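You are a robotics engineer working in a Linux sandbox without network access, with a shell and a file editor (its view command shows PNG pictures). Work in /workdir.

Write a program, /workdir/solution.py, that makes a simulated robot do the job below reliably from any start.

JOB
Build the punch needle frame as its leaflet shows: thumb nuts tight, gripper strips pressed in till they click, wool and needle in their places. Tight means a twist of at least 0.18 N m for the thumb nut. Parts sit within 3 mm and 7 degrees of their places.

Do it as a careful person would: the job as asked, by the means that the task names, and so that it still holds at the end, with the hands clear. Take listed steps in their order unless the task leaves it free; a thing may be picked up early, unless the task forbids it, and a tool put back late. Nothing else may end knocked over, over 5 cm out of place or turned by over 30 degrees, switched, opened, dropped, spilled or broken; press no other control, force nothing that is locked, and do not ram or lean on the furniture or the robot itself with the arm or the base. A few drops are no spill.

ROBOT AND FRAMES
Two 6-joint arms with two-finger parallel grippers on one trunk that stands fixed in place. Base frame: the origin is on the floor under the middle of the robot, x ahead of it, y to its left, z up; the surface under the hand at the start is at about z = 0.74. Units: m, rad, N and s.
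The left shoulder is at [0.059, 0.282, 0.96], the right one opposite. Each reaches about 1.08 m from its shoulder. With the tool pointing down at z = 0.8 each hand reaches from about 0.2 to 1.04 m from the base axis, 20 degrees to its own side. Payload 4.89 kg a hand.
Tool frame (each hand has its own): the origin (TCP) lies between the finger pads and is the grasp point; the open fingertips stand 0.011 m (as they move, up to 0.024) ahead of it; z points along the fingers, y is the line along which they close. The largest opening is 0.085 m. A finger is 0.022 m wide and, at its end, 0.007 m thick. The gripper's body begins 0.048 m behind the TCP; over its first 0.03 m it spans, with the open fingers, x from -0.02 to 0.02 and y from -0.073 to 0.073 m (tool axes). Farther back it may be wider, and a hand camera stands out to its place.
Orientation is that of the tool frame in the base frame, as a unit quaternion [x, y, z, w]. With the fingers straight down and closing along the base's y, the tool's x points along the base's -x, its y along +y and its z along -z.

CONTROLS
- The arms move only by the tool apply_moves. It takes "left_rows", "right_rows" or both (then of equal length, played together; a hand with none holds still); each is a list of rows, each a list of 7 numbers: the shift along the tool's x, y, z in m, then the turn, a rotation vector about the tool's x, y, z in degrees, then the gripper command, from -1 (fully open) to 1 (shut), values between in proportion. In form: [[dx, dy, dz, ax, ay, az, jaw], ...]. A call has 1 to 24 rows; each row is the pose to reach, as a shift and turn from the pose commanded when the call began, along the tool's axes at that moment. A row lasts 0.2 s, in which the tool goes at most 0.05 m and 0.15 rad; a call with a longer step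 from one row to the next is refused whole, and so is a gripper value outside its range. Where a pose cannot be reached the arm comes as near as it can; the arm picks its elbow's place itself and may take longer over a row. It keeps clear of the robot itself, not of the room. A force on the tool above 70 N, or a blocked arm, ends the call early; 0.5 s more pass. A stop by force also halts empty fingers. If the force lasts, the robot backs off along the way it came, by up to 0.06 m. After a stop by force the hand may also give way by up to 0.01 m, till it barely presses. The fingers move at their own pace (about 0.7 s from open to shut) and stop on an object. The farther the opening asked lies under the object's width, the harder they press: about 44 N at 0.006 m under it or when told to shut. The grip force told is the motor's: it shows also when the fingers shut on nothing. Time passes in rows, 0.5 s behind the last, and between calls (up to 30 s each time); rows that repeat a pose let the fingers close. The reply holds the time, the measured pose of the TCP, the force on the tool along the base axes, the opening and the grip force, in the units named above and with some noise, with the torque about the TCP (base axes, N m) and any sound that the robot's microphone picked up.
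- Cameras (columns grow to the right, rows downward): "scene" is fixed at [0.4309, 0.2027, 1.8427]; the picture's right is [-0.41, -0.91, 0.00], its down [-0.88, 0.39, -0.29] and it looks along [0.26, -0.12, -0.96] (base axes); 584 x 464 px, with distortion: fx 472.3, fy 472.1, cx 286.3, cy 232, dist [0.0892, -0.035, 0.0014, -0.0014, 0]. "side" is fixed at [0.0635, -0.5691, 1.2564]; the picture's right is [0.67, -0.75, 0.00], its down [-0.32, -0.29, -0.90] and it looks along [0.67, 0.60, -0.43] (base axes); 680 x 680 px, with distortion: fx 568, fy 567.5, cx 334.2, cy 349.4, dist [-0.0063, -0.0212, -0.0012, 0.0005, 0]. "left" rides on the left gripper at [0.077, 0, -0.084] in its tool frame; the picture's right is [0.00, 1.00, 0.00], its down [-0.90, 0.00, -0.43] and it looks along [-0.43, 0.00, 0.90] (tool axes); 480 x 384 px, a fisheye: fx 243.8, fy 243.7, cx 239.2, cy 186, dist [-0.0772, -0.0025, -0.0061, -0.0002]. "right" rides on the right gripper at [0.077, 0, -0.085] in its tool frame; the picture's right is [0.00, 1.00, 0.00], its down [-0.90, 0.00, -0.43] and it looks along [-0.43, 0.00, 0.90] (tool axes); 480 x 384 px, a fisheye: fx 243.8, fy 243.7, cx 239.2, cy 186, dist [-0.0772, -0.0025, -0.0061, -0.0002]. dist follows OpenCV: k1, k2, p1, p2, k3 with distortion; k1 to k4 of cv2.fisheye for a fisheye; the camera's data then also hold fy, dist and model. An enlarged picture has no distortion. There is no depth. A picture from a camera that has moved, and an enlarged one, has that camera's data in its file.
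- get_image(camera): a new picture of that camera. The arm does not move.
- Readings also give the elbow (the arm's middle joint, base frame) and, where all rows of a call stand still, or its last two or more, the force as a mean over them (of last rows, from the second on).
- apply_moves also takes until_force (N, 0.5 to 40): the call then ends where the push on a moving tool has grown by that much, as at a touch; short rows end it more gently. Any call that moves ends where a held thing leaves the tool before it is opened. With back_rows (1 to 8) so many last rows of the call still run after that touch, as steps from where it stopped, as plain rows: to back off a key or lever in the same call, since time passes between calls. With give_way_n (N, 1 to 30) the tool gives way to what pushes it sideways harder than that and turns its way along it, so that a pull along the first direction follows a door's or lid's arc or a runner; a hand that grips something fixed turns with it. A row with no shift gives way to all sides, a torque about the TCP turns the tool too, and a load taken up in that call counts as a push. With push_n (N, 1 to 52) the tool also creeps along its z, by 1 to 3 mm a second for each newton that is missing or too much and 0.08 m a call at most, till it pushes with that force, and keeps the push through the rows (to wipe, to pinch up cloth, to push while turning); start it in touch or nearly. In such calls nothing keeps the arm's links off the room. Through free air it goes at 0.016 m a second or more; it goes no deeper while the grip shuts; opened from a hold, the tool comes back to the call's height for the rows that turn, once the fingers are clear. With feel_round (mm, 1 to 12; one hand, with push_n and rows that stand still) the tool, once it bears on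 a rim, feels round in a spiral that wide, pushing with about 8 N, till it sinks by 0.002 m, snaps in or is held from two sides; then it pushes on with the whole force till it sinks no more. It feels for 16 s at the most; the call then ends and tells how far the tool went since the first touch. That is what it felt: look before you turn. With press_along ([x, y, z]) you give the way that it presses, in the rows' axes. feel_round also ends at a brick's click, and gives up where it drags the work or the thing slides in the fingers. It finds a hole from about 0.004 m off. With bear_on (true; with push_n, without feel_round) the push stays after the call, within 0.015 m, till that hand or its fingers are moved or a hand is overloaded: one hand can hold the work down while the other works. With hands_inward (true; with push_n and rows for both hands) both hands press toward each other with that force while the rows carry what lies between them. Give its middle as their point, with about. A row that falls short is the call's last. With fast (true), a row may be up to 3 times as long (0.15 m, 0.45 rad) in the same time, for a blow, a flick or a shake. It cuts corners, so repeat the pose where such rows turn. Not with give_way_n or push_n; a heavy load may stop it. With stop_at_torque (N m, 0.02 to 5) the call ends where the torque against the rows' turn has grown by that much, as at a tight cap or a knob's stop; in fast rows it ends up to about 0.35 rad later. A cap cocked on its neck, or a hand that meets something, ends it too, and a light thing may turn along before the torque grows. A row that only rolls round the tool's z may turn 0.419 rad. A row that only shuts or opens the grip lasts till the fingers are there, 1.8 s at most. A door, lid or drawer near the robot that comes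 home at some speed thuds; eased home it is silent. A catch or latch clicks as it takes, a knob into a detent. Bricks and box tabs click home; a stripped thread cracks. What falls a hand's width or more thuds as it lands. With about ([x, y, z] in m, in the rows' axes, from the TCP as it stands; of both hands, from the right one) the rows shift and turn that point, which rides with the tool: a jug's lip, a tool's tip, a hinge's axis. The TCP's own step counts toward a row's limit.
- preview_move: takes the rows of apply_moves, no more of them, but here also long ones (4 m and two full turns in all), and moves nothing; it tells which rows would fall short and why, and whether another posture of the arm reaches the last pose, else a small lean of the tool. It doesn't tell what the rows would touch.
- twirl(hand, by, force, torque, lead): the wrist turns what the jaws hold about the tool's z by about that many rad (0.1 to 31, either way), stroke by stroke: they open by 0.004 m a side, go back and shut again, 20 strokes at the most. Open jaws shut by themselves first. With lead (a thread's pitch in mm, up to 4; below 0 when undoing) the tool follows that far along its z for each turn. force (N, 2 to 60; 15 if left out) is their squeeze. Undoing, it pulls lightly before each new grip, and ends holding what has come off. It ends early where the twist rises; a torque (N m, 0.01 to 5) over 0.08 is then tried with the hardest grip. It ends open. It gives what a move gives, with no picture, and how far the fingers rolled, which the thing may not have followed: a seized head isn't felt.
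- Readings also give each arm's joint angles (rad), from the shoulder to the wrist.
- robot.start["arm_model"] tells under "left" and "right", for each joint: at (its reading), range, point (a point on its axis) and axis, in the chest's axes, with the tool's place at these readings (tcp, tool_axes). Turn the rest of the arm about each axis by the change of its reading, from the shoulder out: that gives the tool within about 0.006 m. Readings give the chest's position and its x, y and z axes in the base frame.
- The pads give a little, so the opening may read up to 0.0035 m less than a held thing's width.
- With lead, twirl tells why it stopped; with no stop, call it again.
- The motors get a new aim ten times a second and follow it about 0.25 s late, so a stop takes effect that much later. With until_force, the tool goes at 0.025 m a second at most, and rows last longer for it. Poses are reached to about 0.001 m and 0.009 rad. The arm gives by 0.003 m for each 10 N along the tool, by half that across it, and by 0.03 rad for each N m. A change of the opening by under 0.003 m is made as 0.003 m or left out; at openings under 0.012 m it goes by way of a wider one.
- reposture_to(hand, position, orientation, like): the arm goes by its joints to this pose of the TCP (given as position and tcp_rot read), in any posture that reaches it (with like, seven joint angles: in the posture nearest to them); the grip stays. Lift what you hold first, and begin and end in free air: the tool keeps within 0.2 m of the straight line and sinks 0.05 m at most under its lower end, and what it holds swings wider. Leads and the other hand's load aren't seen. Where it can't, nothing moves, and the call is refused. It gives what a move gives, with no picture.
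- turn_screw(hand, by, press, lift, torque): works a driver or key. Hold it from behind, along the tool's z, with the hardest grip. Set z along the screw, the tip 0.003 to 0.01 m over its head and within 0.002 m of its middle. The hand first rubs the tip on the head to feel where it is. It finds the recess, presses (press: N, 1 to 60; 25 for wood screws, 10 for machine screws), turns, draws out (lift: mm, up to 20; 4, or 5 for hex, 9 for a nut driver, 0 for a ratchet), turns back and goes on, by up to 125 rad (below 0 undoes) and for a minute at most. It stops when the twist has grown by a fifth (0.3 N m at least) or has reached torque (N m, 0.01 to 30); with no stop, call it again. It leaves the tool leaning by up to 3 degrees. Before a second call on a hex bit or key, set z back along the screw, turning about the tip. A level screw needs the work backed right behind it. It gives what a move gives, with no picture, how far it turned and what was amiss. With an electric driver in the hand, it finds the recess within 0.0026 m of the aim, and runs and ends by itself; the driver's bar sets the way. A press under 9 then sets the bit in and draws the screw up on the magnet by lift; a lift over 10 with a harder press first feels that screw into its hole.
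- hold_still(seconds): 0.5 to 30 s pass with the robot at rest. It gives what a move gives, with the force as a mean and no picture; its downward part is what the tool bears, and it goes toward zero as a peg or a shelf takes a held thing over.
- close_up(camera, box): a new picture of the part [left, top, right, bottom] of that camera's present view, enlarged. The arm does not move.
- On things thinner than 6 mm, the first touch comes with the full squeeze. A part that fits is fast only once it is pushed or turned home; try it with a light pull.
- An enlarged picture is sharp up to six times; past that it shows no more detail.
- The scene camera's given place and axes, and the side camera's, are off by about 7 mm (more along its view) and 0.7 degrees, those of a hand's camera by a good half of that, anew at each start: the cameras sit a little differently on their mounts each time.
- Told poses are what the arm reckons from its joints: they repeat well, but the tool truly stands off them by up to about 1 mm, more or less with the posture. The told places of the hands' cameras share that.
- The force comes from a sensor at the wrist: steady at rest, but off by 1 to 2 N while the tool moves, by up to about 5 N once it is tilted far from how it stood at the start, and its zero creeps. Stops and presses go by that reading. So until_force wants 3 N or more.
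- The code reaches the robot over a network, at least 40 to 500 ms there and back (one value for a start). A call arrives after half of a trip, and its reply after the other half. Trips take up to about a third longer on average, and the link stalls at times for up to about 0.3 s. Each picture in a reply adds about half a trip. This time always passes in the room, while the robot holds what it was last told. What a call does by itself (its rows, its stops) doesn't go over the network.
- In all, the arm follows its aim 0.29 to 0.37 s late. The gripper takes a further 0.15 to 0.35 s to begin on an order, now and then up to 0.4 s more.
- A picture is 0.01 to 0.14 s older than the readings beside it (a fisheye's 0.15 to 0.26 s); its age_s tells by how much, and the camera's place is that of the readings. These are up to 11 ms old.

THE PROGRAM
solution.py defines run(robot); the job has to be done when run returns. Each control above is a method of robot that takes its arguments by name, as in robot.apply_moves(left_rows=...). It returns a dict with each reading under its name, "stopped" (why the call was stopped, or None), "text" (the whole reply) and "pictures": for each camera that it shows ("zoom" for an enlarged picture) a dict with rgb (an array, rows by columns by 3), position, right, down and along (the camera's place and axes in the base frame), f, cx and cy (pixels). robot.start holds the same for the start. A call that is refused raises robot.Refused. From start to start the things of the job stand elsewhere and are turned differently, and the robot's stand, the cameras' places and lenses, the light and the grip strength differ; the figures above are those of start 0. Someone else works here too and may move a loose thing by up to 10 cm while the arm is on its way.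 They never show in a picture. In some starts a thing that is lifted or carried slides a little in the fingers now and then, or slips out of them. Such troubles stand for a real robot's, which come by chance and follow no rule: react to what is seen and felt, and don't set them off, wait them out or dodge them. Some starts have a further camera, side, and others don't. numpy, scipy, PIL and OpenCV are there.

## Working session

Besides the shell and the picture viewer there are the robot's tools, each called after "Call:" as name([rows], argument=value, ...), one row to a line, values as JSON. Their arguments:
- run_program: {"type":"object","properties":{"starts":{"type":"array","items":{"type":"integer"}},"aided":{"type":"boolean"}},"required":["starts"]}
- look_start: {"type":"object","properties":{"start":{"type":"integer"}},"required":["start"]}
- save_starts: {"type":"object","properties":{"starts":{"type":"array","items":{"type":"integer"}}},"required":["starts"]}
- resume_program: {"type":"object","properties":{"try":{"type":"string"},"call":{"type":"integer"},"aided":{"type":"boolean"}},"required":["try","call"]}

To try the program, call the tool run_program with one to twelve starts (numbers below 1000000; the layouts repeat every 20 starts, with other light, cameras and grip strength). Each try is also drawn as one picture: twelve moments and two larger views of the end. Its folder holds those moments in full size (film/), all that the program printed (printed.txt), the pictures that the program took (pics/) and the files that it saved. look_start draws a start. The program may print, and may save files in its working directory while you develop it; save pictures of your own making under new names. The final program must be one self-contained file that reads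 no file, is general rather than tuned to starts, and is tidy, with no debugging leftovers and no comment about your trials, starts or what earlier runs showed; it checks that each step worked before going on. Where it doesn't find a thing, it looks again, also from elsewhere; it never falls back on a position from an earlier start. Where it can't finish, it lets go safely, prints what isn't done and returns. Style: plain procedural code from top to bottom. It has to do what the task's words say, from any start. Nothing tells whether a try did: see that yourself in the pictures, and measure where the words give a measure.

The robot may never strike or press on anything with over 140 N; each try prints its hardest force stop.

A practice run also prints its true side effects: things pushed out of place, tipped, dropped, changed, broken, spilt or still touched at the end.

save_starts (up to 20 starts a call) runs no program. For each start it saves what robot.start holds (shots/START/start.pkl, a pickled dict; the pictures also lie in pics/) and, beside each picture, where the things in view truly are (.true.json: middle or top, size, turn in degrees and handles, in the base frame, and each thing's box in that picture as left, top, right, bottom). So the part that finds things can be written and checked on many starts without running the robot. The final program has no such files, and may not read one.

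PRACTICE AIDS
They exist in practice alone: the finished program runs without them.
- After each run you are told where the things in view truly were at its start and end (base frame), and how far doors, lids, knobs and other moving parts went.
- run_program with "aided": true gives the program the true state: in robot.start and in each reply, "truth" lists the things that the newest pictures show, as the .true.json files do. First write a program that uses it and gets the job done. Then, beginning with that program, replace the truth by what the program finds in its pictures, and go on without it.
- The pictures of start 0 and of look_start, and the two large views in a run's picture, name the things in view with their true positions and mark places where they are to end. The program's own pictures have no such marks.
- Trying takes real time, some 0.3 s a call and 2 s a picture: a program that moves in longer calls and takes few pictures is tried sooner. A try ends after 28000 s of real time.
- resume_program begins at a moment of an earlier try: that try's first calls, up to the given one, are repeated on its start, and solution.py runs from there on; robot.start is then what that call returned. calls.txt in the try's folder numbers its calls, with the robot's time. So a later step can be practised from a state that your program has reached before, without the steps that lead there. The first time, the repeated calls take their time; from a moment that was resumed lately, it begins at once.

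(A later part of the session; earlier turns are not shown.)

```bash
cd /workdir && cat src/p2_see.py
```

```text
# ---------------------------------------------------------------- seeing

LENS = pose((0.077, 0, -0.0845), (0, -0.4457, 0)) @ pose(turn=(0, 0, np.pi / 2))
SIGHT = unit(np.array([-0.22, 0, 1]))
GOOD, CLEAR = 0.45, 0.76
mount = {hand: np.eye(4) for hand in HANDS}
wood = {hand: np.array([0.23, -0.37, 5.24]) for hand in HANDS}


def pixels(picture, points):
    """Where points, given in the camera's frame, show in the picture."""
    return points[..., :2] / np.maximum(points[..., 2:], 1e-3) * picture["f"] + picture["centre"]


def eye_of(picture):
    return picture["told"] @ mount[picture["hand"]]


def sample(image, at):
    """The image at those pixels, and which of them lie in it."""
    column, row = np.rint(at[..., 0]).astype(int), np.rint(at[..., 1]).astype(int)
    inside = (column > 2) & (row > 2) & (column < image.shape[1] - 3) & (row < image.shape[0] - 3)
    return image[row * inside, column * inside], inside


def snap(hand, points, margin=0.01):
    """An enlarged picture of the points, with a mask of what the hands leave free."""
    camera = link["cameras"][hand]
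    local = put(inv(tool[hand] @ LENS), points)
    angle = np.minimum(np.arctan2(norm(local[:, :2], axis=1), local[:, 2]), 0.8)
    at = unit(local[:, :2]) * (angle * (1 + camera["dist"][0] * angle ** 2) * camera["f"])[:, None]
    height, width = camera["rgb"].shape[:2]
    half = np.clip(np.ptp(at, axis=0).max() / 2 + margin / norm(local, axis=1).min() * camera["f"], 30, 165)
    middle = (at.min(0) + at.max(0)) / 2 + [camera["cx"], camera["cy"]]
    middle = np.clip(middle, half, [width - half, height - half])
    shot = call("close_up", camera=hand, box=[int(v) for v in (*middle - half, *middle + half)])["pictures"]["zoom"]
    axes = Rotation.from_matrix(np.stack([shot["right"], shot["down"], shot["along"]], 1))
    picture = dict(hand=hand, told=pose(shot["position"], axes.as_rotvec()), f=shot["f"],
                   centre=np.array([shot["cx"], shot["cy"]]), rgb=shot["rgb"], maps={},
                   smooth=cv2.GaussianBlur(shot["rgb"].astype(np.float32), (0, 0), 0.7))
    free = np.ones(shot["rgb"].shape[:2], np.uint8)
    for block in gripper(readings[hand + "_opening"])[:9]:
        corners = put(inv(eye_of(picture)) @ tool[hand], shell(block, 1.0, -0.002))
        at = np.clip(pixels(picture, corners), -3000, 3000).astype(np.int32)
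        cv2.fillConvexPoly(free, cv2.convexHull(at), 0)
    picture["free"] = free
    picture["beside"] = [(gripper(readings[OTHER[hand] + "_opening"]), tool[OTHER[hand]])]
    return picture


def outline(kind, eye):
    """Points and directions along the edges that an eye (in the thing's frame) sees of it."""
    edges = [kind["edges"]]
    for block in kind["solids"][kind["solids"][:, 6] > 0]:
        away = (eye - block[:3])[:2]
        radius_at_eye = block[3:5].mean() + (block[4] - block[3]) * (eye[2] - block[2]) / (2 * block[5])
        for side in (-1, 1) if norm(away) > 1.1 * abs(radius_at_eye) else ():
            angle = np.arctan2(away[1], away[0]) + side * np.arccos(radius_at_eye / norm(away))
            out = np.array([np.cos(angle), np.sin(angle), 0])
            edges.append(stroke(block[:3] + out * block[3] - UP * block[5],
                                block[:3] + out * block[4] + UP * block[5], kind["spacing"]))
    edges = np.vstack(edges)
    return edges[~hidden(kind["own"], edges[:, :3], eye, 0.0003)]


def screens(picture, thing):
    """What may hide a thing in a picture: the other things, held or not, and the other hand."""
    return pack(picture["beside"] + [(t["kind"]["solids"], t["pose"]) for t in things if t is not thing])


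def unhidden(picture, screen, seen_as, points):
    """Which of a thing's points show; seen_as is its pose in the camera's frame."""
    eye = eye_of(picture)
    free, inside = sample(picture["free"], pixels(picture, put(seen_as, points)))
    return inside & (free > 0) & ~hidden(screen, put(eye @ seen_as, points), eye[:3, 3], 0.0007)


def match_edges(picture, kind, screen, seen_as, width):
    """Pairs the outline with the steps in colour nearby: points, normals, pixels and weights."""
    edges = outline(kind, inv(seen_as)[:3, 3])
    edges = edges[unhidden(picture, screen, seen_as, edges[:, :3])]
    at = pixels(picture, put(seen_as, edges[:, :3]))
    along = unit(pixels(picture, put(seen_as, edges[:, :3] + 1e-4 * edges[:, 3:])) - at)
    normal = along[:, ::-1] * [1, -1]
    if not len(edges):
        return edges[:, :3], normal, at, np.zeros(0)
    offsets = np.arange(-int(2.5 * width) - 3, int(2.5 * width) + 4)
    profile = 0
    for aside in (-1.2, 0, 1.2):
        line = ((at + aside * along)[:, None] + offsets[:, None] * normal[:, None]).astype(np.float32)
        profile += cv2.remap(picture["smooth"], line, None, cv2.INTER_LINEAR, borderMode=cv2.BORDER_REPLICATE) / 3
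    change = norm(profile[:, 2:] - profile[:, :-2], axis=2)
    before, here, after = change[:, :-2], change[:, 1:-1], change[:, 2:]
    peak = (here > before) & (here >= after) & (here > 7)
    offsets = offsets[2:-2] + peak * 0.5 * (before - after) / np.minimum(before - 2 * here + after, -1e-6)
    best = np.arange(len(at)), (np.minimum(here * peak, 60) * np.exp(-0.5 * (offsets / (1.5 * width)) ** 2)).argmax(1)
    return edges[:, :3], normal, at + offsets[best][:, None] * normal, np.minimum((here * peak)[best], 40) / 40


def align(views, seen_as, leeway, reach):
    """Fits x so that for each of the views (picture, thing) the thing, at its pose seen_as(x) in the camera's
    frame, meets the edges. leeway is how far each x is likely from 0; reach is how far off the edges may be, in m."""
    x, leeway = np.zeros(len(leeway)), np.array(leeway)
    screen = [screens(picture, thing) for picture, thing in views]
    widest = max(reach * p["f"] / norm(put(T, t["kind"]["middle"])) for (p, t), T in zip(views, seen_as(x)))
    for width in np.r_[np.geomspace(max(widest, 1.5), 1, 6), 1]:
        pairs = [match_edges(p, t["kind"], s, T, width) for (p, t), s, T in zip(views, screen, seen_as(x))]

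        def misfit(x):
            return np.concatenate([((pixels(p, put(T, points)) - at) * normal).sum(1)
                                   for (p, _), T, (points, normal, at, _) in zip(views, seen_as(x), pairs)])

        errors, strength, step = misfit(x), np.concatenate([pair[3] for pair in pairs]), 0 * x
        slopes = np.stack([(misfit(x + 1e-5 * axis) - errors) / 1e-5 for axis in np.eye(len(x))], 1)
        for _ in range(6):
            weights = 0.1 * strength / (1 + ((errors + slopes @ step) / width) ** 2) ** 2 / width
            normal_matrix = slopes.T @ (slopes * weights[:, None]) + np.diag(leeway ** -2.0)
            step = -np.linalg.solve(normal_matrix, slopes.T @ (weights * errors) + x / leeway ** 2)
        x = x + step
    return x


def tints(rgb):
    logs = np.log(rgb.astype(np.float32) + 8)
    return np.stack([logs[..., 0] - logs[..., 1], logs[..., 2] - logs[..., 1], logs[..., 1]], -1)


def likeness(rgb, hand, kind):
    """From 0 to 1: how well colours go with that kind of thing."""
    tint, spread = kind["tint"]
    glare = np.interp(rgb[..., :1], (240, 253), (1, 1.8))
    return np.exp(-(((tints(rgb) - wood[hand] - tint) / spread / glare) ** 2).sum(-1) ** 2 / 8)


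def quality(picture, parts):
    """From 0 to 1: how well the picture's edges and colours bear out the parts at their poses."""
    found = []
    for part in parts:
        kind, seen_as, screen = part["kind"], inv(eye_of(picture)) @ part["pose"], screens(picture, part)
        slack = max(1.2, 0.0007 * picture["f"] / norm(put(seen_as, kind["middle"])))
        points, normal, at, strength = match_edges(picture, kind, screen, seen_as, slack / 1.2)
        met = (norm(pixels(picture, put(seen_as, points)) - at, axis=1) < slack) * np.minimum(2 * strength, 1)
        skin = kind["skin"][~hidden(kind["own"], kind["skin"], inv(seen_as)[:3, 3], 0.0003)]
        skin = skin[unhidden(picture, screen, seen_as, skin)]
        colours = sample(picture["smooth"], pixels(picture, put(seen_as, skin)))[0]
        found.append((met, normal, likeness(colours, picture["hand"], kind)))
    met, normal, alike = (np.concatenate(column) for column in zip(*found))
    if len(met) < 20 or len(alike) < 3:
        return 0.0
    weakest = np.linalg.eigvals(inv(normal.T @ normal + np.eye(2)) @ ((normal.T * met) @ normal + 0.5 * np.eye(2))).real.min()
    return met.mean() ** 0.65 * weakest ** 0.35 * min(1, (0.7 if parts[0].get("hand") else 0.5) + alike.mean())


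def refit(pictures, thing, leeway, reach, frame=None):
    """Corrects a thing's pose (the base's with the legs and rails on it); leeway holds for shifts and turns
    in frame (default: about its middle, in base axes). Returns the worst of the pictures' qualities."""
    frame = pose(middle_of(thing)) if frame is None else frame
    move(thing, thing["pose"])
    parts = [thing] + [t for t in riders(thing) if t["name"] in ("leg", "long rail", "short rail")]
    views = list(itertools.product(pictures, parts))
    chains = [(inv(eye_of(p)) @ frame, inv(frame) @ t["pose"]) for p, t in views]

    def seen_as(x):
        change = pose(x[:3], x[3:])
        return [outer @ change @ inner for outer, inner in chains]

    x = align(views, seen_as, leeway, reach)
    move(thing, frame @ pose(x[:3], x[3:]) @ chains[0][1])
    return min(quality(picture, parts) for picture in pictures)


def settle(pictures, thing, leeway, scatter, tries, frame=None, enough=CLEAR):
    """Refits a thing, and until the fit is good enough does so again from poses scattered around; keeps the best."""
    frame = pose(middle_of(thing)) if frame is None else frame
    start, chance = thing["pose"], np.random.default_rng(0)
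    best = (-1, 0.0, start)
    for k in range(tries):
        size = 0 if k < 2 else 0.3 + 0.7 * k / tries
        x = size * chance.normal(size=6) * scatter
        around = best[2] if k % 2 else start
        thing["pose"] = frame @ pose(x[:3], x[3:]) @ inv(frame) @ around
        score = refit(pictures, thing, leeway, 0.003, frame)
        change = inv(frame) @ thing["pose"] @ inv(start) @ frame
        far = norm(np.r_[change[:3, 3], turn_of(change)] / np.add(scatter, leeway))
        best = max(best, (score - 0.04 * far, score, thing["pose"]), key=lambda trial: trial[0])
        if best[1] > enough:
            break
    move(thing, best[2])
    return best[1]


def coarse_maps(picture, scale):
    """The picture shrunk, and for eight directions how clear an edge runs near each pixel."""
    if scale not in picture["maps"]:
        small = cv2.resize(picture["smooth"], None, fx=scale, fy=scale, interpolation=cv2.INTER_AREA)
        dx, dy = (cv2.Sobel(small, -1, *order) / 4 for order in ((1, 0), (0, 1)))
        change = [norm(np.cos(a) * dx + np.sin(a) * dy, axis=2) for a in np.arange(8) * np.pi / 8]
        clear = np.clip((np.stack(change, -1) - np.stack(change[4:] + change[:4], -1) - 4) / 24, 0, 1)
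        clear = 0.6 * cv2.dilate(clear, np.ones((3, 3))) + 0.4 * clear
        free = cv2.resize(picture["free"], small.shape[1::-1], interpolation=cv2.INTER_NEAREST)
        picture["maps"][scale] = small, np.float32(np.vstack(clear.transpose(2, 0, 1))), np.float32(free)
    return picture["maps"][scale]


def guesses(picture, name, around, radius, upset=False):
    """Likely poses of such a thing within radius of a point, each after its rough score."""
    kind, eye = KINDS[name], eye_of(picture)
    view, step = inv(eye), np.clip(kind["size"] / 50, 0.002, 0.006)
    scale = min(1.0, round(2 * norm(eye[:3, 3] - around) / picture["f"] / step * 20) / 20 + 0.05)
    small, clear, free = coarse_maps(picture, scale)
    alike = np.float32(likeness(small, picture["hand"], kind)) * free
    offsets = grid(*[np.arange(-radius, radius + step, step)] * 2)
    spots = np.c_[offsets + around[:2], floor_at(offsets + around[:2]) if name not in FIXTURES else 0 * offsets[:, 0] + TABLE]

    def where(points, shifts):
        """The shrunk picture's pixels of the points, for each of the shifts."""
        local = [np.add.outer(a, b, dtype=np.float32) for a, b in zip(put(view, shifts).T, view[:3, :3] @ points.T)]
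        zoom, centre = np.float32(picture["f"] * scale) / local[2], np.float32((picture["centre"] + 0.5) * scale - 0.5)
        return local[0] * zoom + centre[0], local[1] * zoom + centre[1]

    def read(image, at):
        return cv2.remap(image, *at, cv2.INTER_NEAREST)

    found = []
    for rest in kind["rests"][:None if upset else 1]:
        upright = rest[2, 2] > 0.9
        span = 2 * np.pi / (kind["folds"] if upright else 1)
        extent = norm(put(rest, kind["hull"])[:, :2], axis=1).max()
        yaws = np.linspace(0, span, 1 if upright and kind["folds"] > 4 else int(span * extent / step / 1.5) + 1, endpoint=False)
        wide = int(0.008 / step * 4) + 1
        hopeful, inside = sample(cv2.dilate(alike, np.ones((wide, wide))), np.hstack(where(put(rest, [kind["middle"]]), spots)))
        places = spots[inside & (hopeful > 0.5)]
        tiles = np.floor((places[:, :2] - around[:2]) / max(0.08, extent) + 0.5) @ [1, 100]
        for tile, yaw in itertools.product(np.unique(tiles), yaws):
            shifts = places[tiles == tile]
            T = flat(0, 0, 0, yaw) @ rest
            local_eye = put(inv(T), eye[:3, 3] - shifts.mean(0))
            skin = kind["skin"][::len(kind["skin"]) // 60 + 1]
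            at = where(put(T, skin[~hidden(kind["own"], skin, local_eye, 0.0003)]), shifts)
            colour = np.minimum(read(alike, at).sum(1) / np.maximum(read(free, at).sum(1), 1) / 0.7, 1)
            shifts, colour = shifts[colour > 0.5], colour[colour > 0.5]
            if not len(shifts):
                continue
            edges = outline(kind, local_eye)
            edges = edges[::len(edges) // 70 + 1]
            at = where(put(T, edges[:, :3]), shifts)
            ahead = where(put(T, edges[:, :3] + 1e-3 * edges[:, 3:]), shifts[:1])
            direction = np.rint(np.arctan2(at[0][:1] - ahead[0], ahead[1] - at[1][:1]) * 8 / np.pi) % 8
            shown = read(free, at)
            edge = (read(clear, (at[0], at[1] + direction * len(free))) * shown).sum(1)
            scores = colour * edge / np.maximum(shown.sum(1), 0.8 * len(edges))
            found += [(scores[i], shifted(T, shifts[i])) for i in np.argsort(-scores)[:40] if scores[i] > 0.25]
    best, tried = [], []
    for score, T in sorted(found, key=lambda pair: -pair[0]):
        if len(best) < 10 and all(norm((T - S)[:3, 3]) > 4 * step or (T * S)[:3, :3].sum() < 2.7 for S in tried):
            tried.append(T)
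            if all(sunk_in(dict(kind=kind, pose=T), other) < 0.35 for other in named(*HOLDS)):
                best.append((score, T))
    return best


def upset_guesses(picture, name, around, radius):
    """As guesses, for a thing that may lie on any side, and across other things."""
    kind, eye = KINDS[name], eye_of(picture)[:3, 3]
    for score, T in guesses(picture, name, around, radius, True):
        yield score, T
        rested, middle = come_to_rest(kind, T), put(T, kind["middle"])
        lift = (put(rested, kind["middle"]) - middle)[2]
        if lift > 0.002:
            nearer = (eye - middle) * lift / (eye - middle)[2]
            yield score, come_to_rest(kind, shifted(T, nearer * [1, 1, 0]))
            yield score, shifted(rested, nearer * [1, 1, 0])


LEVEL = (0.01, 0.01, 0.001, 0.002, 0.002, 0.1)
UNSURE = (0.01, 0.01, 0.008, 0.015, 0.015, 0.1)
CLOSE = (0.002, 0.002, 0.001, 0.002, 0.002, 0.02)
# Stages of a fit (see measure): flat or anyhow on the table; unmoved, slid or swung in the fingers.
LYING = [(0, (0.004, 0.004, 0.001, 0.002, 0.002, 0.04), (0.004, 0.004, 0.001, 0, 0, 0.04), 6),
         (CLEAR, (0.005, 0.005, 0.005, 0.04, 0.04, 0.05), (0.005, 0.005, 0.005, 0.06, 0.06, 0.06), 16)]
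HELD = [(0, (0.001, 0.0005, 0.0003, 0.002, 0.003, 0.004), (0, 0, 0, 0, 0, 0), 1),
        (CLEAR, (0.003, 0.001, 0.001, 0.004, 0.03, 0.01), (0.007, 0, 0.007, 0, 0.15, 0), 36),
        (GOOD, (0.003, 0.001, 0.003, 0.004, 0.1, 0.01), (0.007, 0, 0.007, 0, 0.9, 0), 50)]


def lies_flat(T):
    return np.abs(T[2, :3]).max() > 0.9999


def spot(views, name, upset=False, leeway=LEVEL):
    """Adds and returns the clearest such thing in the views (picture, point, radius) that is not known yet; or None."""
    kind, trials = KINDS[name], []
    for picture, around, radius in views:
        for rough, T in (upset_guesses if upset else guesses)(picture, name, around, radius):
            trial = dict(name=name, kind=kind, pose=T)
            score = refit([picture], trial, leeway if lies_flat(T) else UNSURE, np.clip(kind["size"] / 60, 0.002, 0.005))
            if score > GOOD and has_room(trial):
                trials.append((score + 2 * rough, picture, trial["pose"]))
    if not trials:
        return None
    _, picture, T = max(trials, key=lambda entry: entry[0])
    thing, scatter = add(name, T), max(0.003, kind["size"] / 30)
    thing["score"] = settle([picture], thing, leeway, (scatter, scatter, 0, 0, 0, 0.01), 30, enough=0.9)
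    return thing


def relocate(picture, fixture):
    """Finds a fixture again that may have been moved; it keeps its pose unless it clearly was."""
    before, trials = fixture["pose"], []
    for _, T in [(1, before)] + guesses(picture, fixture["name"], before[:3, 3], 0.13):
        T = flat(*T[:2, 3], before[2, 3], turn_of(T)[2])
        fixture["pose"] = min((T, T @ flat(0, 0, 0, np.pi)), key=lambda T: apart(T, before)[1])
        trials.append((refit([picture], fixture, LEVEL, 0.005) + 0.03 * (not trials), fixture["pose"]))
    fixture["pose"] = max(trials, key=lambda pair: pair[0])[1]
    score = settle([picture], fixture, LEVEL, (0.01, 0.01, 0, 0, 0, 0.01), 30, enough=0.9)
    off, askew = apart(fixture["pose"], before)
    move(fixture, fixture["pose"] if score > GOOD and (off > 0.003 or askew > 0.015) else before)


def viewpoint(hand, point, distance, like):
    """A tool pose, as like the given one as reach and room allow, whose camera looks at the point."""
    poses, costs = [], []
    for lean, yaw in itertools.product(LEANS, np.arange(-5, 7) * np.pi / 6):
        T = pose(turn=lean) @ flat(0, 0, 0, yaw) @ pose(turn=turn_of(like))
        poses.append(shifted(T, point - put(T, LENS[:3, 3] + distance * SIGHT)))
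        costs.append(norm(lean) + 0.3 * abs(yaw))
    spare, _, _, joints = posture(hand, np.array(poses))
    packed, balls = obstacles(), hand_balls(hand)
    usable = (spare > 0.01) & (arm_clearance(packed, joints) > 0.02)
    for k in np.argsort(costs):
        if usable[k] and poses[k][2, 2] < -0.5 and clearance(packed, poses[k], balls, 0.02) >= 0.02:
            return poses[k]
    raise Setback(f"the {hand} hand cannot look there")


def look(hand, point, distance, radius, like=DOWN):
    """Goes to look at what lies within radius of a point."""
    travel(hand, viewpoint(hand, point, distance, like))
    return snap(hand, point + radius * np.array([[1, 0, 0], [-1, 0, 0], [0, 1, 0], [0, -1, 0]]), 0)


def calibrate(hand, base):
    """Finds how the camera truly sits on the hand, and the wood's colour, from views of the base."""
    pictures, sightings = [], []
    for yaw, lean, aside, distance in ((0, 0, 0, 0.4), (1.4, 0.3, 0.04, 0.3), (0, -0.3, 0, 0.27), (-1.4, 0, -0.04, 0.3)):
        point = put(base["pose"], (aside, 0, 0))
        like = flat(0, 0, 0, yaw) @ DOWN @ pose(turn=(0, lean, 0))
        picture = look(hand, point, distance, 0.2, like)
        before = base["pose"]
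        forget(base)
        seen = spot([(picture, before[:3, 3], 0.025)], "base", leeway=UNSURE)
        things[:] = [t for t in things if t["name"] != "base"] + [base]
        if seen:
            pictures.append(picture)
            sightings.append(inv(eye_of(picture)) @ seen["pose"])
    if len(pictures) < 3:
        raise Setback("the base does not show where it was")
    corners = shell(base["kind"]["solids"][0], 1.0)
    leeway = np.array([0.02, 0.02, 0.001, 1e-4, 1e-4, 0.1] + [0.004] * 3 + [0.008] * 3)

    def seen_as(x):
        return [inv(p["told"] @ pose(x[6:9], x[9:])) @ base["pose"] @ pose(x[:3], x[3:6]) for p in pictures]

    def misfit(x):
        errors = [pixels(p, put(T, corners)) - pixels(p, put(S, corners)) for p, T, S in zip(pictures, seen_as(x), sightings)]
        return np.r_[np.ravel(errors) / 3, x / leeway]

    rough = least_squares(misfit, np.zeros(12), x_scale=leeway, loss="soft_l1").x
    x = rough + align([(picture, base) for picture in pictures], lambda x: seen_as(rough + x), leeway, 0.004)
    base["pose"], mount[hand] = base["pose"] @ pose(x[:3], x[3:6]), pose(x[6:9], x[9:])
    if min(quality(picture, [base]) for picture in pictures) < GOOD:
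        raise Setback("the views of the base do not agree")
    board = put(inv(eye_of(pictures[0])) @ base["pose"], grid(np.linspace(-0.12, 0.1, 20), np.linspace(-0.06, 0.06, 20), [0]))
    wood[hand] = np.median(tints(sample(pictures[0]["smooth"], pixels(pictures[0], board))[0]), 0)


def find_pins(pictures, strip):
    """Rolls a strip's pose to the side on which the pictures show its rows of pins."""
    kind, T = strip["kind"], strip["pose"]
    along = np.arange(0.005 - kind["size"] / 2, kind["size"] / 2 - 0.005, 0.0005)
    rolls = [turned(T, T[:3, 0] * k * np.pi / 2, middle_of(strip)) for k in range(4)]
    ripples = []
    for roll in rolls:
        ripple = 0
        for picture, row in itertools.product(pictures, (-0.0035, 0, 0.0035)):
            seen_as, strongest = inv(eye_of(picture)) @ roll, 0
            for line in (grid(along, [row + aside], [height]) for aside in (-7e-4, 0, 7e-4) for height in (0.0145, 0.0153)):
                shows = unhidden(picture, screens(picture, strip), seen_as, line)
                shows &= ~hidden(kind["own"], line, inv(seen_as)[:3, 3], 0)
                if shows.sum() > 60:
                    grey = sample(picture["rgb"], pixels(picture, put(seen_as, line[shows])))[0].mean(1)
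                    steps = np.clip(np.diff(grey), -60, 60)
                    strongest = max(strongest, abs((steps * np.exp(2j * np.pi * along[shows][1:] / 0.004)).mean()))
            ripple += strongest
        ripples.append(ripple)
    strip["ripples"] = ripples
    if max(ripples) < 2:
        ripples = [-roll[2, 2] for roll in rolls]
    strip["pose"] = rolls[int(np.argmax(ripples))]


def nearer_hand(point):
    return "left" if point[1] > 0.05 else "right"


def picture_of(hand, thing, margin=0.02):
    return snap(hand, put(thing["pose"], thing["kind"]["hull"]), margin)


def two_views(hand, thing, margin):
    """Pictures of a thing from aslant and from above."""
    yaw, pictures = np.arcsin(length_of(thing)[1]), []
    for lean in ((0.4 * HANDS[hand], 0, 0), (0, 0, 0)):
        like = flat(0, 0, 0, yaw) @ DOWN @ pose(turn=lean)
        travel(hand, viewpoint(hand, middle_of(thing), 0.19 + 0.35 * thing["kind"]["size"], like))
        pictures.append(picture_of(hand, thing, margin))
    return pictures


def measure(pictures, thing, stages=LYING, frame=None):
    """Fits a thing with more and more freedom while the fit is not good enough for the next stage to be
    left out; a freer fit counts only if it is clearly better. Returns the quality."""
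    start, score = thing["pose"], -1
    for enough, leeway, scatter, tries in stages:
        if score < enough:
            kept, thing["pose"] = thing["pose"], thing["pose"] if score > GOOD else start
            freer = settle(pictures, thing, leeway, scatter, tries, frame)
            thing["pose"], score = (thing["pose"], freer) if freer > score + 0.06 else (kept, score)
    return score


def reconsider(pictures, thing, score):
    """Tries whether a thing lies upside down or, if its fit is not clear, otherwise than was thought."""
    rivals = [turned(thing["pose"], np.pi * thing["pose"][:3, 0], middle_of(thing))] * (thing["name"] == "nut")
    forget(thing)
    if score < CLEAR:
        rivals += [T for _, T in upset_guesses(pictures[-1], thing["name"], middle_of(thing), 0.04)]
    trials = [dict(thing, pose=T) for T in rivals]
    trials = [(refit(pictures, trial, UNSURE, 0.004), trial) for trial in trials]
    things.append(thing)
    for better, trial in sorted(trials, key=lambda pair: -pair[0]):
        before, thing["pose"] = thing["pose"], trial["pose"]
        if better > max(score + 0.03, GOOD) and has_room(thing):
            return measure(pictures, thing)
        thing["pose"] = before
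    return score


def examine(thing):
    """Measures a loose thing from two sides; forgets it, and returns None, if the pictures do not bear it out."""
    for _ in range(2):
        expected = middle_of(thing)
        try:
            pictures = two_views(nearer_hand(expected), thing, 0.03)
        except Setback:
            return forget(thing)
        score = reconsider(pictures, thing, measure(pictures, thing))
        if score < GOOD or norm(middle_of(thing) - expected) < 0.012:
            break
    if "strip" in thing["name"]:
        find_pins(pictures, thing)
        score = measure(pictures, thing)
    if score < GOOD:
        return forget(thing)
    level(thing)
    return thing


def level(thing):
    """Takes a thing that lies nearly flat, and nearly on a floor or in its socket, to do so exactly."""
    T, middle = thing["pose"], middle_of(thing)
    axis = np.abs(T[2, :3]).argmax()
    lean = np.cross(T[:3, axis] * np.sign(T[2, axis]), UP)
    if norm(lean) < 0.05 and norm(lean) * thing["kind"]["size"] < 0.004:
        thing["pose"] = turned(T, lean, middle)
        sockets = [(rack["pose"] @ socket)[:3, 3] for rack in named("rack") for name, socket in SOCKETS if name == thing["name"]]
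        support = max([*floor_at(middle[None])] + [z for *xy, z in sockets if norm(middle[:2] - xy) < 0.01])
        gap = put(thing["pose"], thing["kind"]["hull"])[:, 2].min() - support
        thing["pose"] = shifted(thing["pose"], -gap * UP * (abs(gap) < 0.0035))


def hunt(name, hint, everywhere):
    """Searches for such a thing near the hint, or all over the table, from two sides; None if there is none."""
    centre = named("base")[0]["pose"][:3, 3]
    points = grid(centre[0] + np.array([-0.24, 0.02]), centre[1] + np.arange(-2, 3) * 0.27, [TABLE])
    points = [np.r_[hint[:2], TABLE], *points[np.argsort(norm(points - hint, axis=1))][:None if everywhere else 2]]
    for yaw, point in itertools.product((0, 1.5), points):
        with suppress(Setback):
            picture = look(nearer_hand(point), point, 0.36, 0.2, flat(0, 0, 0, yaw) @ DOWN)
            thing = spot([(picture, point, 0.19)], name, upset=True)
            if thing and examine(thing):
                return thing
    return None


def find_base():
    """Finds the base and sets up both hand cameras on it."""
    for x, y, yaw in ((0.72, 0.1, 0), (0.62, -0.15, 0), (0.62, 0.35, 0), (0.72, 0.1, 1.5), (0.55, 0.1, -1.5)):
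        point = np.array([x, y, TABLE])
        picture = look(nearer_hand(point), point, 0.5, 0.3, flat(0, 0, 0, yaw) @ DOWN)
        base = spot([(picture, point, 0.2)], "base", leeway=UNSURE)
        if base:
            base["pose"] = flat(*base["pose"][:2, 3], TABLE + 0.024, turn_of(base["pose"])[2])
            try:
                for hand in HANDS:
                    calibrate(hand, base)
                return base
            except Setback:
                forget(base)
    raise Setback("the base was not found")


def check_trays():
    """Looks whether a tray has been moved; what is in it has then moved with it."""
    for holder in named("wide tray", "narrow tray"):
        before = holder["pose"]
        contents = [t for t in named("rack", *HOLDS) if not t["hand"] and is_over(holder, middle_of(t))]
        with suppress(Setback):
            relocate(look(nearer_hand(before[:3, 3]), before[:3, 3], 0.45, 0.28), holder)
        for thing in contents:
            thing["pose"] = holder["pose"] @ inv(before) @ thing["pose"]


def survey(base):
    """Finds the trays around the base, and the parts in and near them."""
    views, racks = [], []
    for hand, x, y, name in (("right", -0.06, -0.33, "wide tray"), ("right", -0.2, 0, "narrow tray"),
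                             ("left", -0.05, 0.36, "wide tray")):
        point = np.r_[base["pose"][:2, 3] + [x, y], TABLE]
        for yaw in (0, 1.5):
            views.append((look(hand, point, 0.45, 0.26, flat(0, 0, 0, yaw) @ DOWN), point, 0.3))
            holder = spot([(views[-1][0], point, 0.14)], name)
            if holder:
                holder["pose"] = flat(*holder["pose"][:2, 3], TABLE, turn_of(holder["pose"])[2])
                break
    for holder, (picture, _, _), yaw in itertools.product(named("wide tray"), views, (0, np.pi)):
        T = holder["pose"] @ flat(0, 0, 0, yaw)
        trials = [dict(name=name, kind=KINDS[name], pose=T @ socket) for name, socket in SOCKETS]
        racks.append((np.mean([refit([picture], trial, CLOSE, 0.002) for trial in trials]), T))
    if racks and max(score for score, _ in racks) > 0.3:
        T = max(racks, key=lambda pair: pair[0])[1]
        for name, socket in [("rack", np.eye(4))] + SOCKETS:
            add(name, T @ socket)
    for name, count in (("wool", 1), ("nut", 4), ("long strip", 2), ("short strip", 2), ("long rail", 2), ("short rail", 2)):
        for _ in range(count):
            spot(views, name, upset="strip" in name)
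```

```bash
cd /workdir && cat src/p3_plan.py
```

```text
# ---------------------------------------------------------------- planning

# Where a part may be held: the point (mm), the axis across which the fingers close, the width there,
# and how far the fingertips may reach past the point.
RAIL_HOLDS = [((x, 0, 10), 1, 30, (7, 3, -1)) for x in (0, -35, 35, -65, 65)]
RAIL_HOLDS += [((x, 0, 10), 2, 20, (10, 4)) for x in (0, -35, 35)]
STRIP_HOLDS = [((x, 0, z), axis, width, (4, 2, -1.5))
               for x in (0, -16, 16, -32, 32, -58, 58) for z, axis, width in ((7, 1, 12), (8, 2, 16))]
HOLDS = {
    "leg": [((0, 0, z), 1, 26, (14, 8, 2)) for z in (80, 55, 32)],
    "spindle": [((0, 0, z), 1, 10, (12, 2, -2)) for z in (70, 45, 14)],
    "needle": [((0, 0, 100), 1, 20, (18,)), ((0, 0, 72), 1, 21, (8, 2)), ((0, 0, 42), 1, 20.5, (8, 2))],
    "wool": [((0, 0, 23), 1, 54, (12, 6))],
    "nut": [((0, 0, 10), axis, 27, (7, 4, 1)) for axis in (1, 0)],
    "long rail": RAIL_HOLDS, "short rail": RAIL_HOLDS, "long strip": STRIP_HOLDS, "short strip": STRIP_HOLDS,
}
# How deep each part goes onto or into its place.
DEPTHS = {"leg": 0.018, "spindle": 0.019, "needle": 0.036, "wool": 0.066, "nut": 0.008,
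          "long rail": 0.034, "short rail": 0.024, "long strip": 0.005, "short strip": 0.005}
SETTING_DOWN, MID_TABLE = 0.02, (0.55, 0.03)
# How far above its place a part stands before it is turned or pressed home.
PROUD = {"nut": 0.006, "long strip": 0.0014, "short strip": 0.0014}


def grasps_of(name, known={}):
    """The tool poses in a part's frame that hold it, with their widths and what speaks against each."""
    if name not in known:
        kind, found = KINDS[name], []
        pad = grid(np.linspace(-0.01, 0.01, 6), [0], np.linspace(-0.029, -0.001, 15))
        for (point, axis, width, bites), tilt, flip in itertools.product(HOLDS[name], np.arange(24), (0, np.pi)):
            point, width = np.array(point) / 1000, width / 1000
            across = ((0, 0, np.pi / 2), (0, 0, 0), (np.pi / 2, 0, 0))[axis]
            at = pose(point, across) @ DOWN @ pose(turn=(0, tilt * np.pi / 12, 0))
            for bite in bites:
                tips = at @ flat(0, 0, bite / 1000, flip)
                grasp = tips @ pose((0, 0, -fingertip(width)))
                cover = (distances(kind["own"], put(tips, pad)).min(0) < 0).mean()
                if cover > 0.06 and clearance(kind["own"], grasp, gripper_balls(width + 0.006), 0.002) >= 0.002:
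                    lever = norm(np.cross(point - kind["middle"], UP))
                    found.append((grasp, width, 0.6 * (1 - min(cover / 0.35, 1)) + 6 * lever + 2 * abs(point[2] - HOLDS[name][0][0][2] / 1000)))
        known[name] = [np.array(column) for column in zip(*found)]
    return known[name]


def twins(thing, T):
    """The poses in which the thing is the same as at T."""
    folds = thing["kind"]["folds"]
    return [T @ flat(0, 0, 0, 2 * np.pi * k / folds) for k in range(folds)]


def rate_grasps(hand, thing, T, lift, grasps=None):
    """For each grasp, with the thing at T or a twin of it: the least cost (inf if the hand cannot
    come there and rise by lift), with that twin and the opening to come and go with."""
    poses, widths, _ = grasps or grasps_of(thing["name"])
    costs, choices = np.full(len(poses), np.inf), [None] * len(poses)
    room = obstacles(thing)
    around, with_it = (near(packed, T[:3, 3], 0.3) for packed in (room, obstacles(thing, [(thing["kind"]["solids"], T)])))
    for twin in twins(thing, T):
        tools = twin @ poses
        spare, roll, _, joints = posture(hand, tools)
        spare = np.minimum(spare, posture(hand, shifted(tools, lift * UP))[0])
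        lean = np.arccos(np.clip(-tools[:, 2, 2], -1, 1))
        ease = lean + 0.04 * roll ** 2 + 25 * np.maximum(0.012 - spare, 0)
        for k in np.flatnonzero((spare > 0) & (lean < 1.1) & (ease < costs)):
            if arm_clearance(room, joints[k:k + 1])[0] < 0.01:
                continue
            shut = clearance(around, tools[k], gripper_balls(widths[k]), 0.003)
            for slack in (0.006, 0.003, 0.0017) if shut > 0.001 else ():
                balls, gap = gripper_balls(widths[k] + 2 * slack), shut
                for height in (0, 0.015, 0.04, 0.07):
                    if gap > 0.001:
                        gap = clearance(with_it, shifted(tools[k], min(height, lift) * UP), balls, gap)
                cost = ease[k] + 300 * (0.003 - gap) + 40 * (0.006 - slack) + 0.6 * (slack < 0.003)
                if gap > 0.001 and cost < costs[k]:
                    costs[k], choices[k] = cost, (twin, widths[k] + 2 * slack)
                if gap >= shut:
                    break
    return costs, choices


def meeting(giver, first, second):
    """A pose for a part in the air at which both hands can hold it with those grasps, or None."""
    between = unit(second[:3, 2] - first[:3, 2]) * HANDS[giver]
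    onto_y = pose(turn=unit(np.cross(between, [0, 1, 1e-6])) * np.arccos(np.clip(between[1], -1, 1)))
    centre, packed = named("base")[0]["pose"][:3, 3], obstacles()
    options = []
    for height, yaw, spin in itertools.product((0.9, 0.96, 1.02), (0, -0.4, 0.4), np.arange(18) * np.pi / 9):
        T = flat(0, 0, 0, yaw) @ pose(turn=(0, spin, 0)) @ onto_y
        T = shifted(T, [centre[0] - 0.16, 0.05, height] - put(T, (first + second)[:3, 3] / 2))
        options.append((abs(yaw) + 10 * height + (T @ first)[2, 2] + (T @ second)[2, 2], T))
    for _, T in sorted(options, key=lambda pair: pair[0]):
        for hand, grasp in ((giver, first), (OTHER[giver], second)):
            tools = np.array([T @ grasp, T @ grasp @ pose((0, 0, -0.07))])
            spare, _, _, joints = posture(hand, tools)
            if (spare.min() < 0.01 or tools[0, 2, 2] > 0.05 or arm_clearance(packed, joints).min() < 0.02
                    or clearance(packed, tools[0], gripper_balls(0.04), 0.02) < 0.02):
                break
        else:
            return T
    return None


def can_share(first, first_width, second, second_width):
    """Whether a second hand can come in, hold on and let the first one go."""
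    if first[:3, 2] @ second[:3, 2] > 0.26:
        return False
    blocks = pack([(gripper(first_width + extra), first) for extra in (0, 0.012)])
    return all(clearance(blocks, second @ pose((0, 0, -back)), gripper_balls(second_width + extra), 0.003) >= 0.003
               for back, extra in ((0, 0), (0, 0.012), (0.02, 0.012), (0.04, 0.012)))


def route(thing, goal, depth, passing=False, picks=None):
    """The cheapest way to take a thing to the goal, in one hand or passing it to the other; or None."""
    poses, widths, flaws = grasps_of(thing["name"])
    picks = picks or {hand: rate_grasps(hand, thing, thing["pose"], 0.05) for hand in HANDS}
    puts = {hand: rate_grasps(hand, thing, goal, depth + 0.025)[0] + flaws for hand in HANDS}
    options = []
    for hand, (costs, _) in picks.items():
        if passing:
            totals = (costs + flaws)[:, None] + puts[OTHER[hand]] + 1 + 1.5 * np.abs(poses[:, :3, 2] @ poses[:, :3, 2].T)
        else:
            totals = np.where(np.eye(len(costs)), costs + puts[hand], np.inf)
        options += [(totals[i, j], hand, i, j) for i, j in zip(*np.nonzero(totals < np.inf))]
    for cost, hand, i, j in sorted(options)[:4000]:
        if not passing or (can_share(poses[i], widths[i], poses[j], widths[j]) and meeting(hand, poses[i], poses[j]) is not None):
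            twin, opening = picks[hand][1][i]
            return dict(cost=cost, hand=hand, twin=twin, opening=opening, grasp=poses[i], width=widths[i],
                        second=(poses[j], widths[j]) if passing else None, goal=goal, depth=depth)
    return None


def resting_places(thing, rest=None):
    """Poses, with their depths, where a thing can be put down for a while; mid-table ones first."""
    kind, base, packed = thing["kind"], named("base")[0], obstacles(thing)
    if thing["name"] == "leg" and rest is None:
        for x, y in CORNERS:
            T = base["pose"] @ flat(x / 1000, y / 1000, -0.018)
            if not any(norm((leg["pose"] - T)[:2, 3]) < 0.02 for leg in named("leg")):
                yield T, DEPTHS["leg"]
    rest = kind["rests"][1 if thing["name"] in ("leg", "spindle", "needle") else 0] if rest is None else rest
    places = []
    framed = any("rail" in t["name"] for t in riders(base))
    for holder in named(*FIXTURES[framed:]):
        slab = holder["kind"]["solids"][0]
        for x, y, yaw in grid(*[np.arange(-3, 4) * half / 3.5 for half in slab[3:5]], (0, np.pi / 2)):
            T = holder["pose"] @ flat(x, y, slab[2] + slab[5], yaw) @ rest
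            if (np.abs(put(inv(holder["pose"]) @ T, kind["hull"])[:, :2]) < slab[3:5] - 0.014).all():
                places.append(T)
    balls = np.c_[kind["hull"], 0 * kind["hull"][:, 0]]
    for T in sorted(places, key=lambda T: norm(T[:2, 3] - MID_TABLE)):
        if clearance(packed, shifted(T, 0.02 * UP), balls, 0.018) >= 0.018 and all(
                clearance(pack([(t["kind"]["solids"], t["pose"])]), T, balls, 0.018) >= 0.018
                for t in things if t is not thing and t["name"] not in FIXTURES):
            yield T, SETTING_DOWN


def plan(thing, goal):
    """The next carry that gets a thing to the goal: straight there, by way of a resting place
    that both hands reach, or from hand to hand; failing these, one that brings it nearer. None if there is none."""
    picks = {hand: rate_grasps(hand, thing, thing["pose"], 0.05) for hand in HANDS}
    if all(costs.min() == np.inf for costs, _ in picks.values()):
        return None
    depth = DEPTHS[thing["name"]]
    ways = [route(thing, goal, depth, picks=picks)]
    for passing in (False, True):
        if passing and not any(ways):
            ways.append(route(thing, goal, depth, True, picks))
        for place, place_depth in itertools.islice(resting_places(thing), 4):
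            if any(way and way["cost"] < 1.6 for way in ways) or (passing and any(ways)):
                break
            first = route(thing, place, place_depth, passing, picks)
            before, thing["pose"] = thing["pose"], place
            then = first and route(thing, goal, depth)
            thing["pose"] = before
            if then:
                ways.append(dict(first, cost=first["cost"] + then["cost"] + 0.6))
    for rest in thing["kind"]["rests"] * (not any(ways)):
        for place, place_depth in itertools.islice(resting_places(thing, rest), 4):
            if norm(place[:2, 3] - MID_TABLE) < norm(middle_of(thing)[:2] - MID_TABLE) - 0.05:
                ways.append(route(thing, place, place_depth, picks=picks))
    return min(filter(None, ways), key=lambda way: way["cost"], default=None)


def finger_on(thing, shift=(0, 0, 0), alongs=(0, -0.3, 0.3), asides=(0, -0.003, 0.003, -0.006, 0.006)):
    """The hand and the tool pose with which shut fingertips bear on a thing's top, and can move by shift; or None.
    They may be off its middle by those shares of its length, and aside."""
    hull, packed, balls = put(thing["pose"], thing["kind"]["hull"]), obstacles(thing), gripper_balls(0)
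    length, corners, options = length_of(thing), np.vstack([shell(block, 0.05) for block in gripper(0)[:2]]), []
    for along, aside, lean, yaw in itertools.product(alongs, asides, LEANS, np.arange(8) * np.pi / 4):
        point = middle_of(thing) + along * thing["kind"]["size"] * length
        point[2] = hull[norm((hull - point)[:, :2], axis=1) < 0.015, 2].max()
        T = pose(turn=lean) @ flat(0, 0, 0, yaw + np.arcsin(length[1])) @ DOWN
        tips = put(T, corners)
        T = shifted(T, point + aside * np.cross(UP, length) - tips[tips[:, 2] < tips[:, 2].min() + 1e-4].mean(0))
        cost = norm(lean) * (1 + 500 * abs(aside)) + abs(along) + 20 * abs(aside)
        options += [(cost + np.dot(apart(aim[hand], T), (0.3, 0.03)), hand, T) for hand in HANDS]
    for _, hand, T in sorted(options, key=lambda option: option[0]):
        way = np.array([shifted(S, height * UP) for S in [T, *slide(T, shifted(T, shift), 0.012)] for height in (0, 0.04)])
        spare, roll, _, joints = posture(hand, way)
        if (spare.min() > 0.005 and np.abs(roll).max() < 2.4 and arm_clearance(packed, joints).min() > 0.01
                and all(clearance(packed, S, balls, 0.002) >= 0.002 for S in way)):
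            return hand, T
    return None


def plan_slide(thing):
    """For a thing that the fingers cannot get around: the hand, its pose on the thing, and the shift
    that slides it to where they can. None if there is no such way."""
    start, packed = thing["pose"], obstacles(thing)
    balls = np.c_[thing["kind"]["hull"], 0 * thing["kind"]["hull"][:, 0]]
    front = min(put(t["pose"], t["kind"]["hull"])[:, 0].min() for t in named(*FIXTURES))
    axes = np.array([length_of(thing), np.cross(UP, length_of(thing))])
    sizes = (np.array([0, 20, 40, 60, 90, 120]), np.array([0, 3, 6, 10, 15, 22, 40, 70]))
    shifts = grid(*[np.unique([-size, size]) / 1000 for size in sizes]) @ axes
    ways = []
    for shift in sorted(shifts, key=norm)[1:]:
        path, middle = slide(start, shifted(start, shift), 0.005), middle_of(thing) + shift
        if (middle[0] < front or np.ptp(floor_at(np.array([middle, middle - shift])))
                or any(clearance(packed, shifted(T, 0.003 * UP), balls, 0) < -0.0005 for T in path)):
            continue
        cost = min(rate_grasps(hand, thing, path[-1], 0.05)[0].min() for hand in HANDS)
        finger = cost < np.inf and finger_on(thing, shift)
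        if finger:
            ways.append((cost + 3 * norm(shift), (*finger, shift)))
        if len(ways) > 7:
            break
    return min(ways, key=lambda way: way[0])[1] if ways else None


def plan_room(thing, holder):
    """As plan_slide, for easing a tray away, once, from a thing that is wedged beside it."""
    local, half = put(inv(holder["pose"]), middle_of(thing))[:2], holder["kind"]["hull"].max(0)[:2]
    side = np.argmax(np.abs(local) - half)
    shift = -0.03 * np.sign(local[side]) * holder["pose"][:3, side]
    others = [(t["kind"]["solids"], t["pose"]) for t in things if not is_over(holder, middle_of(t))]
    free = distances(pack(others), put(shifted(holder["pose"], shift), holder["kind"]["hull"])).min() > 0.002
    finger = free and not holder["trouble"] and 0 < abs(local[side]) - half[side] < 0.03 and finger_on(holder, shift)
    return (*finger, shift) if finger else None
```

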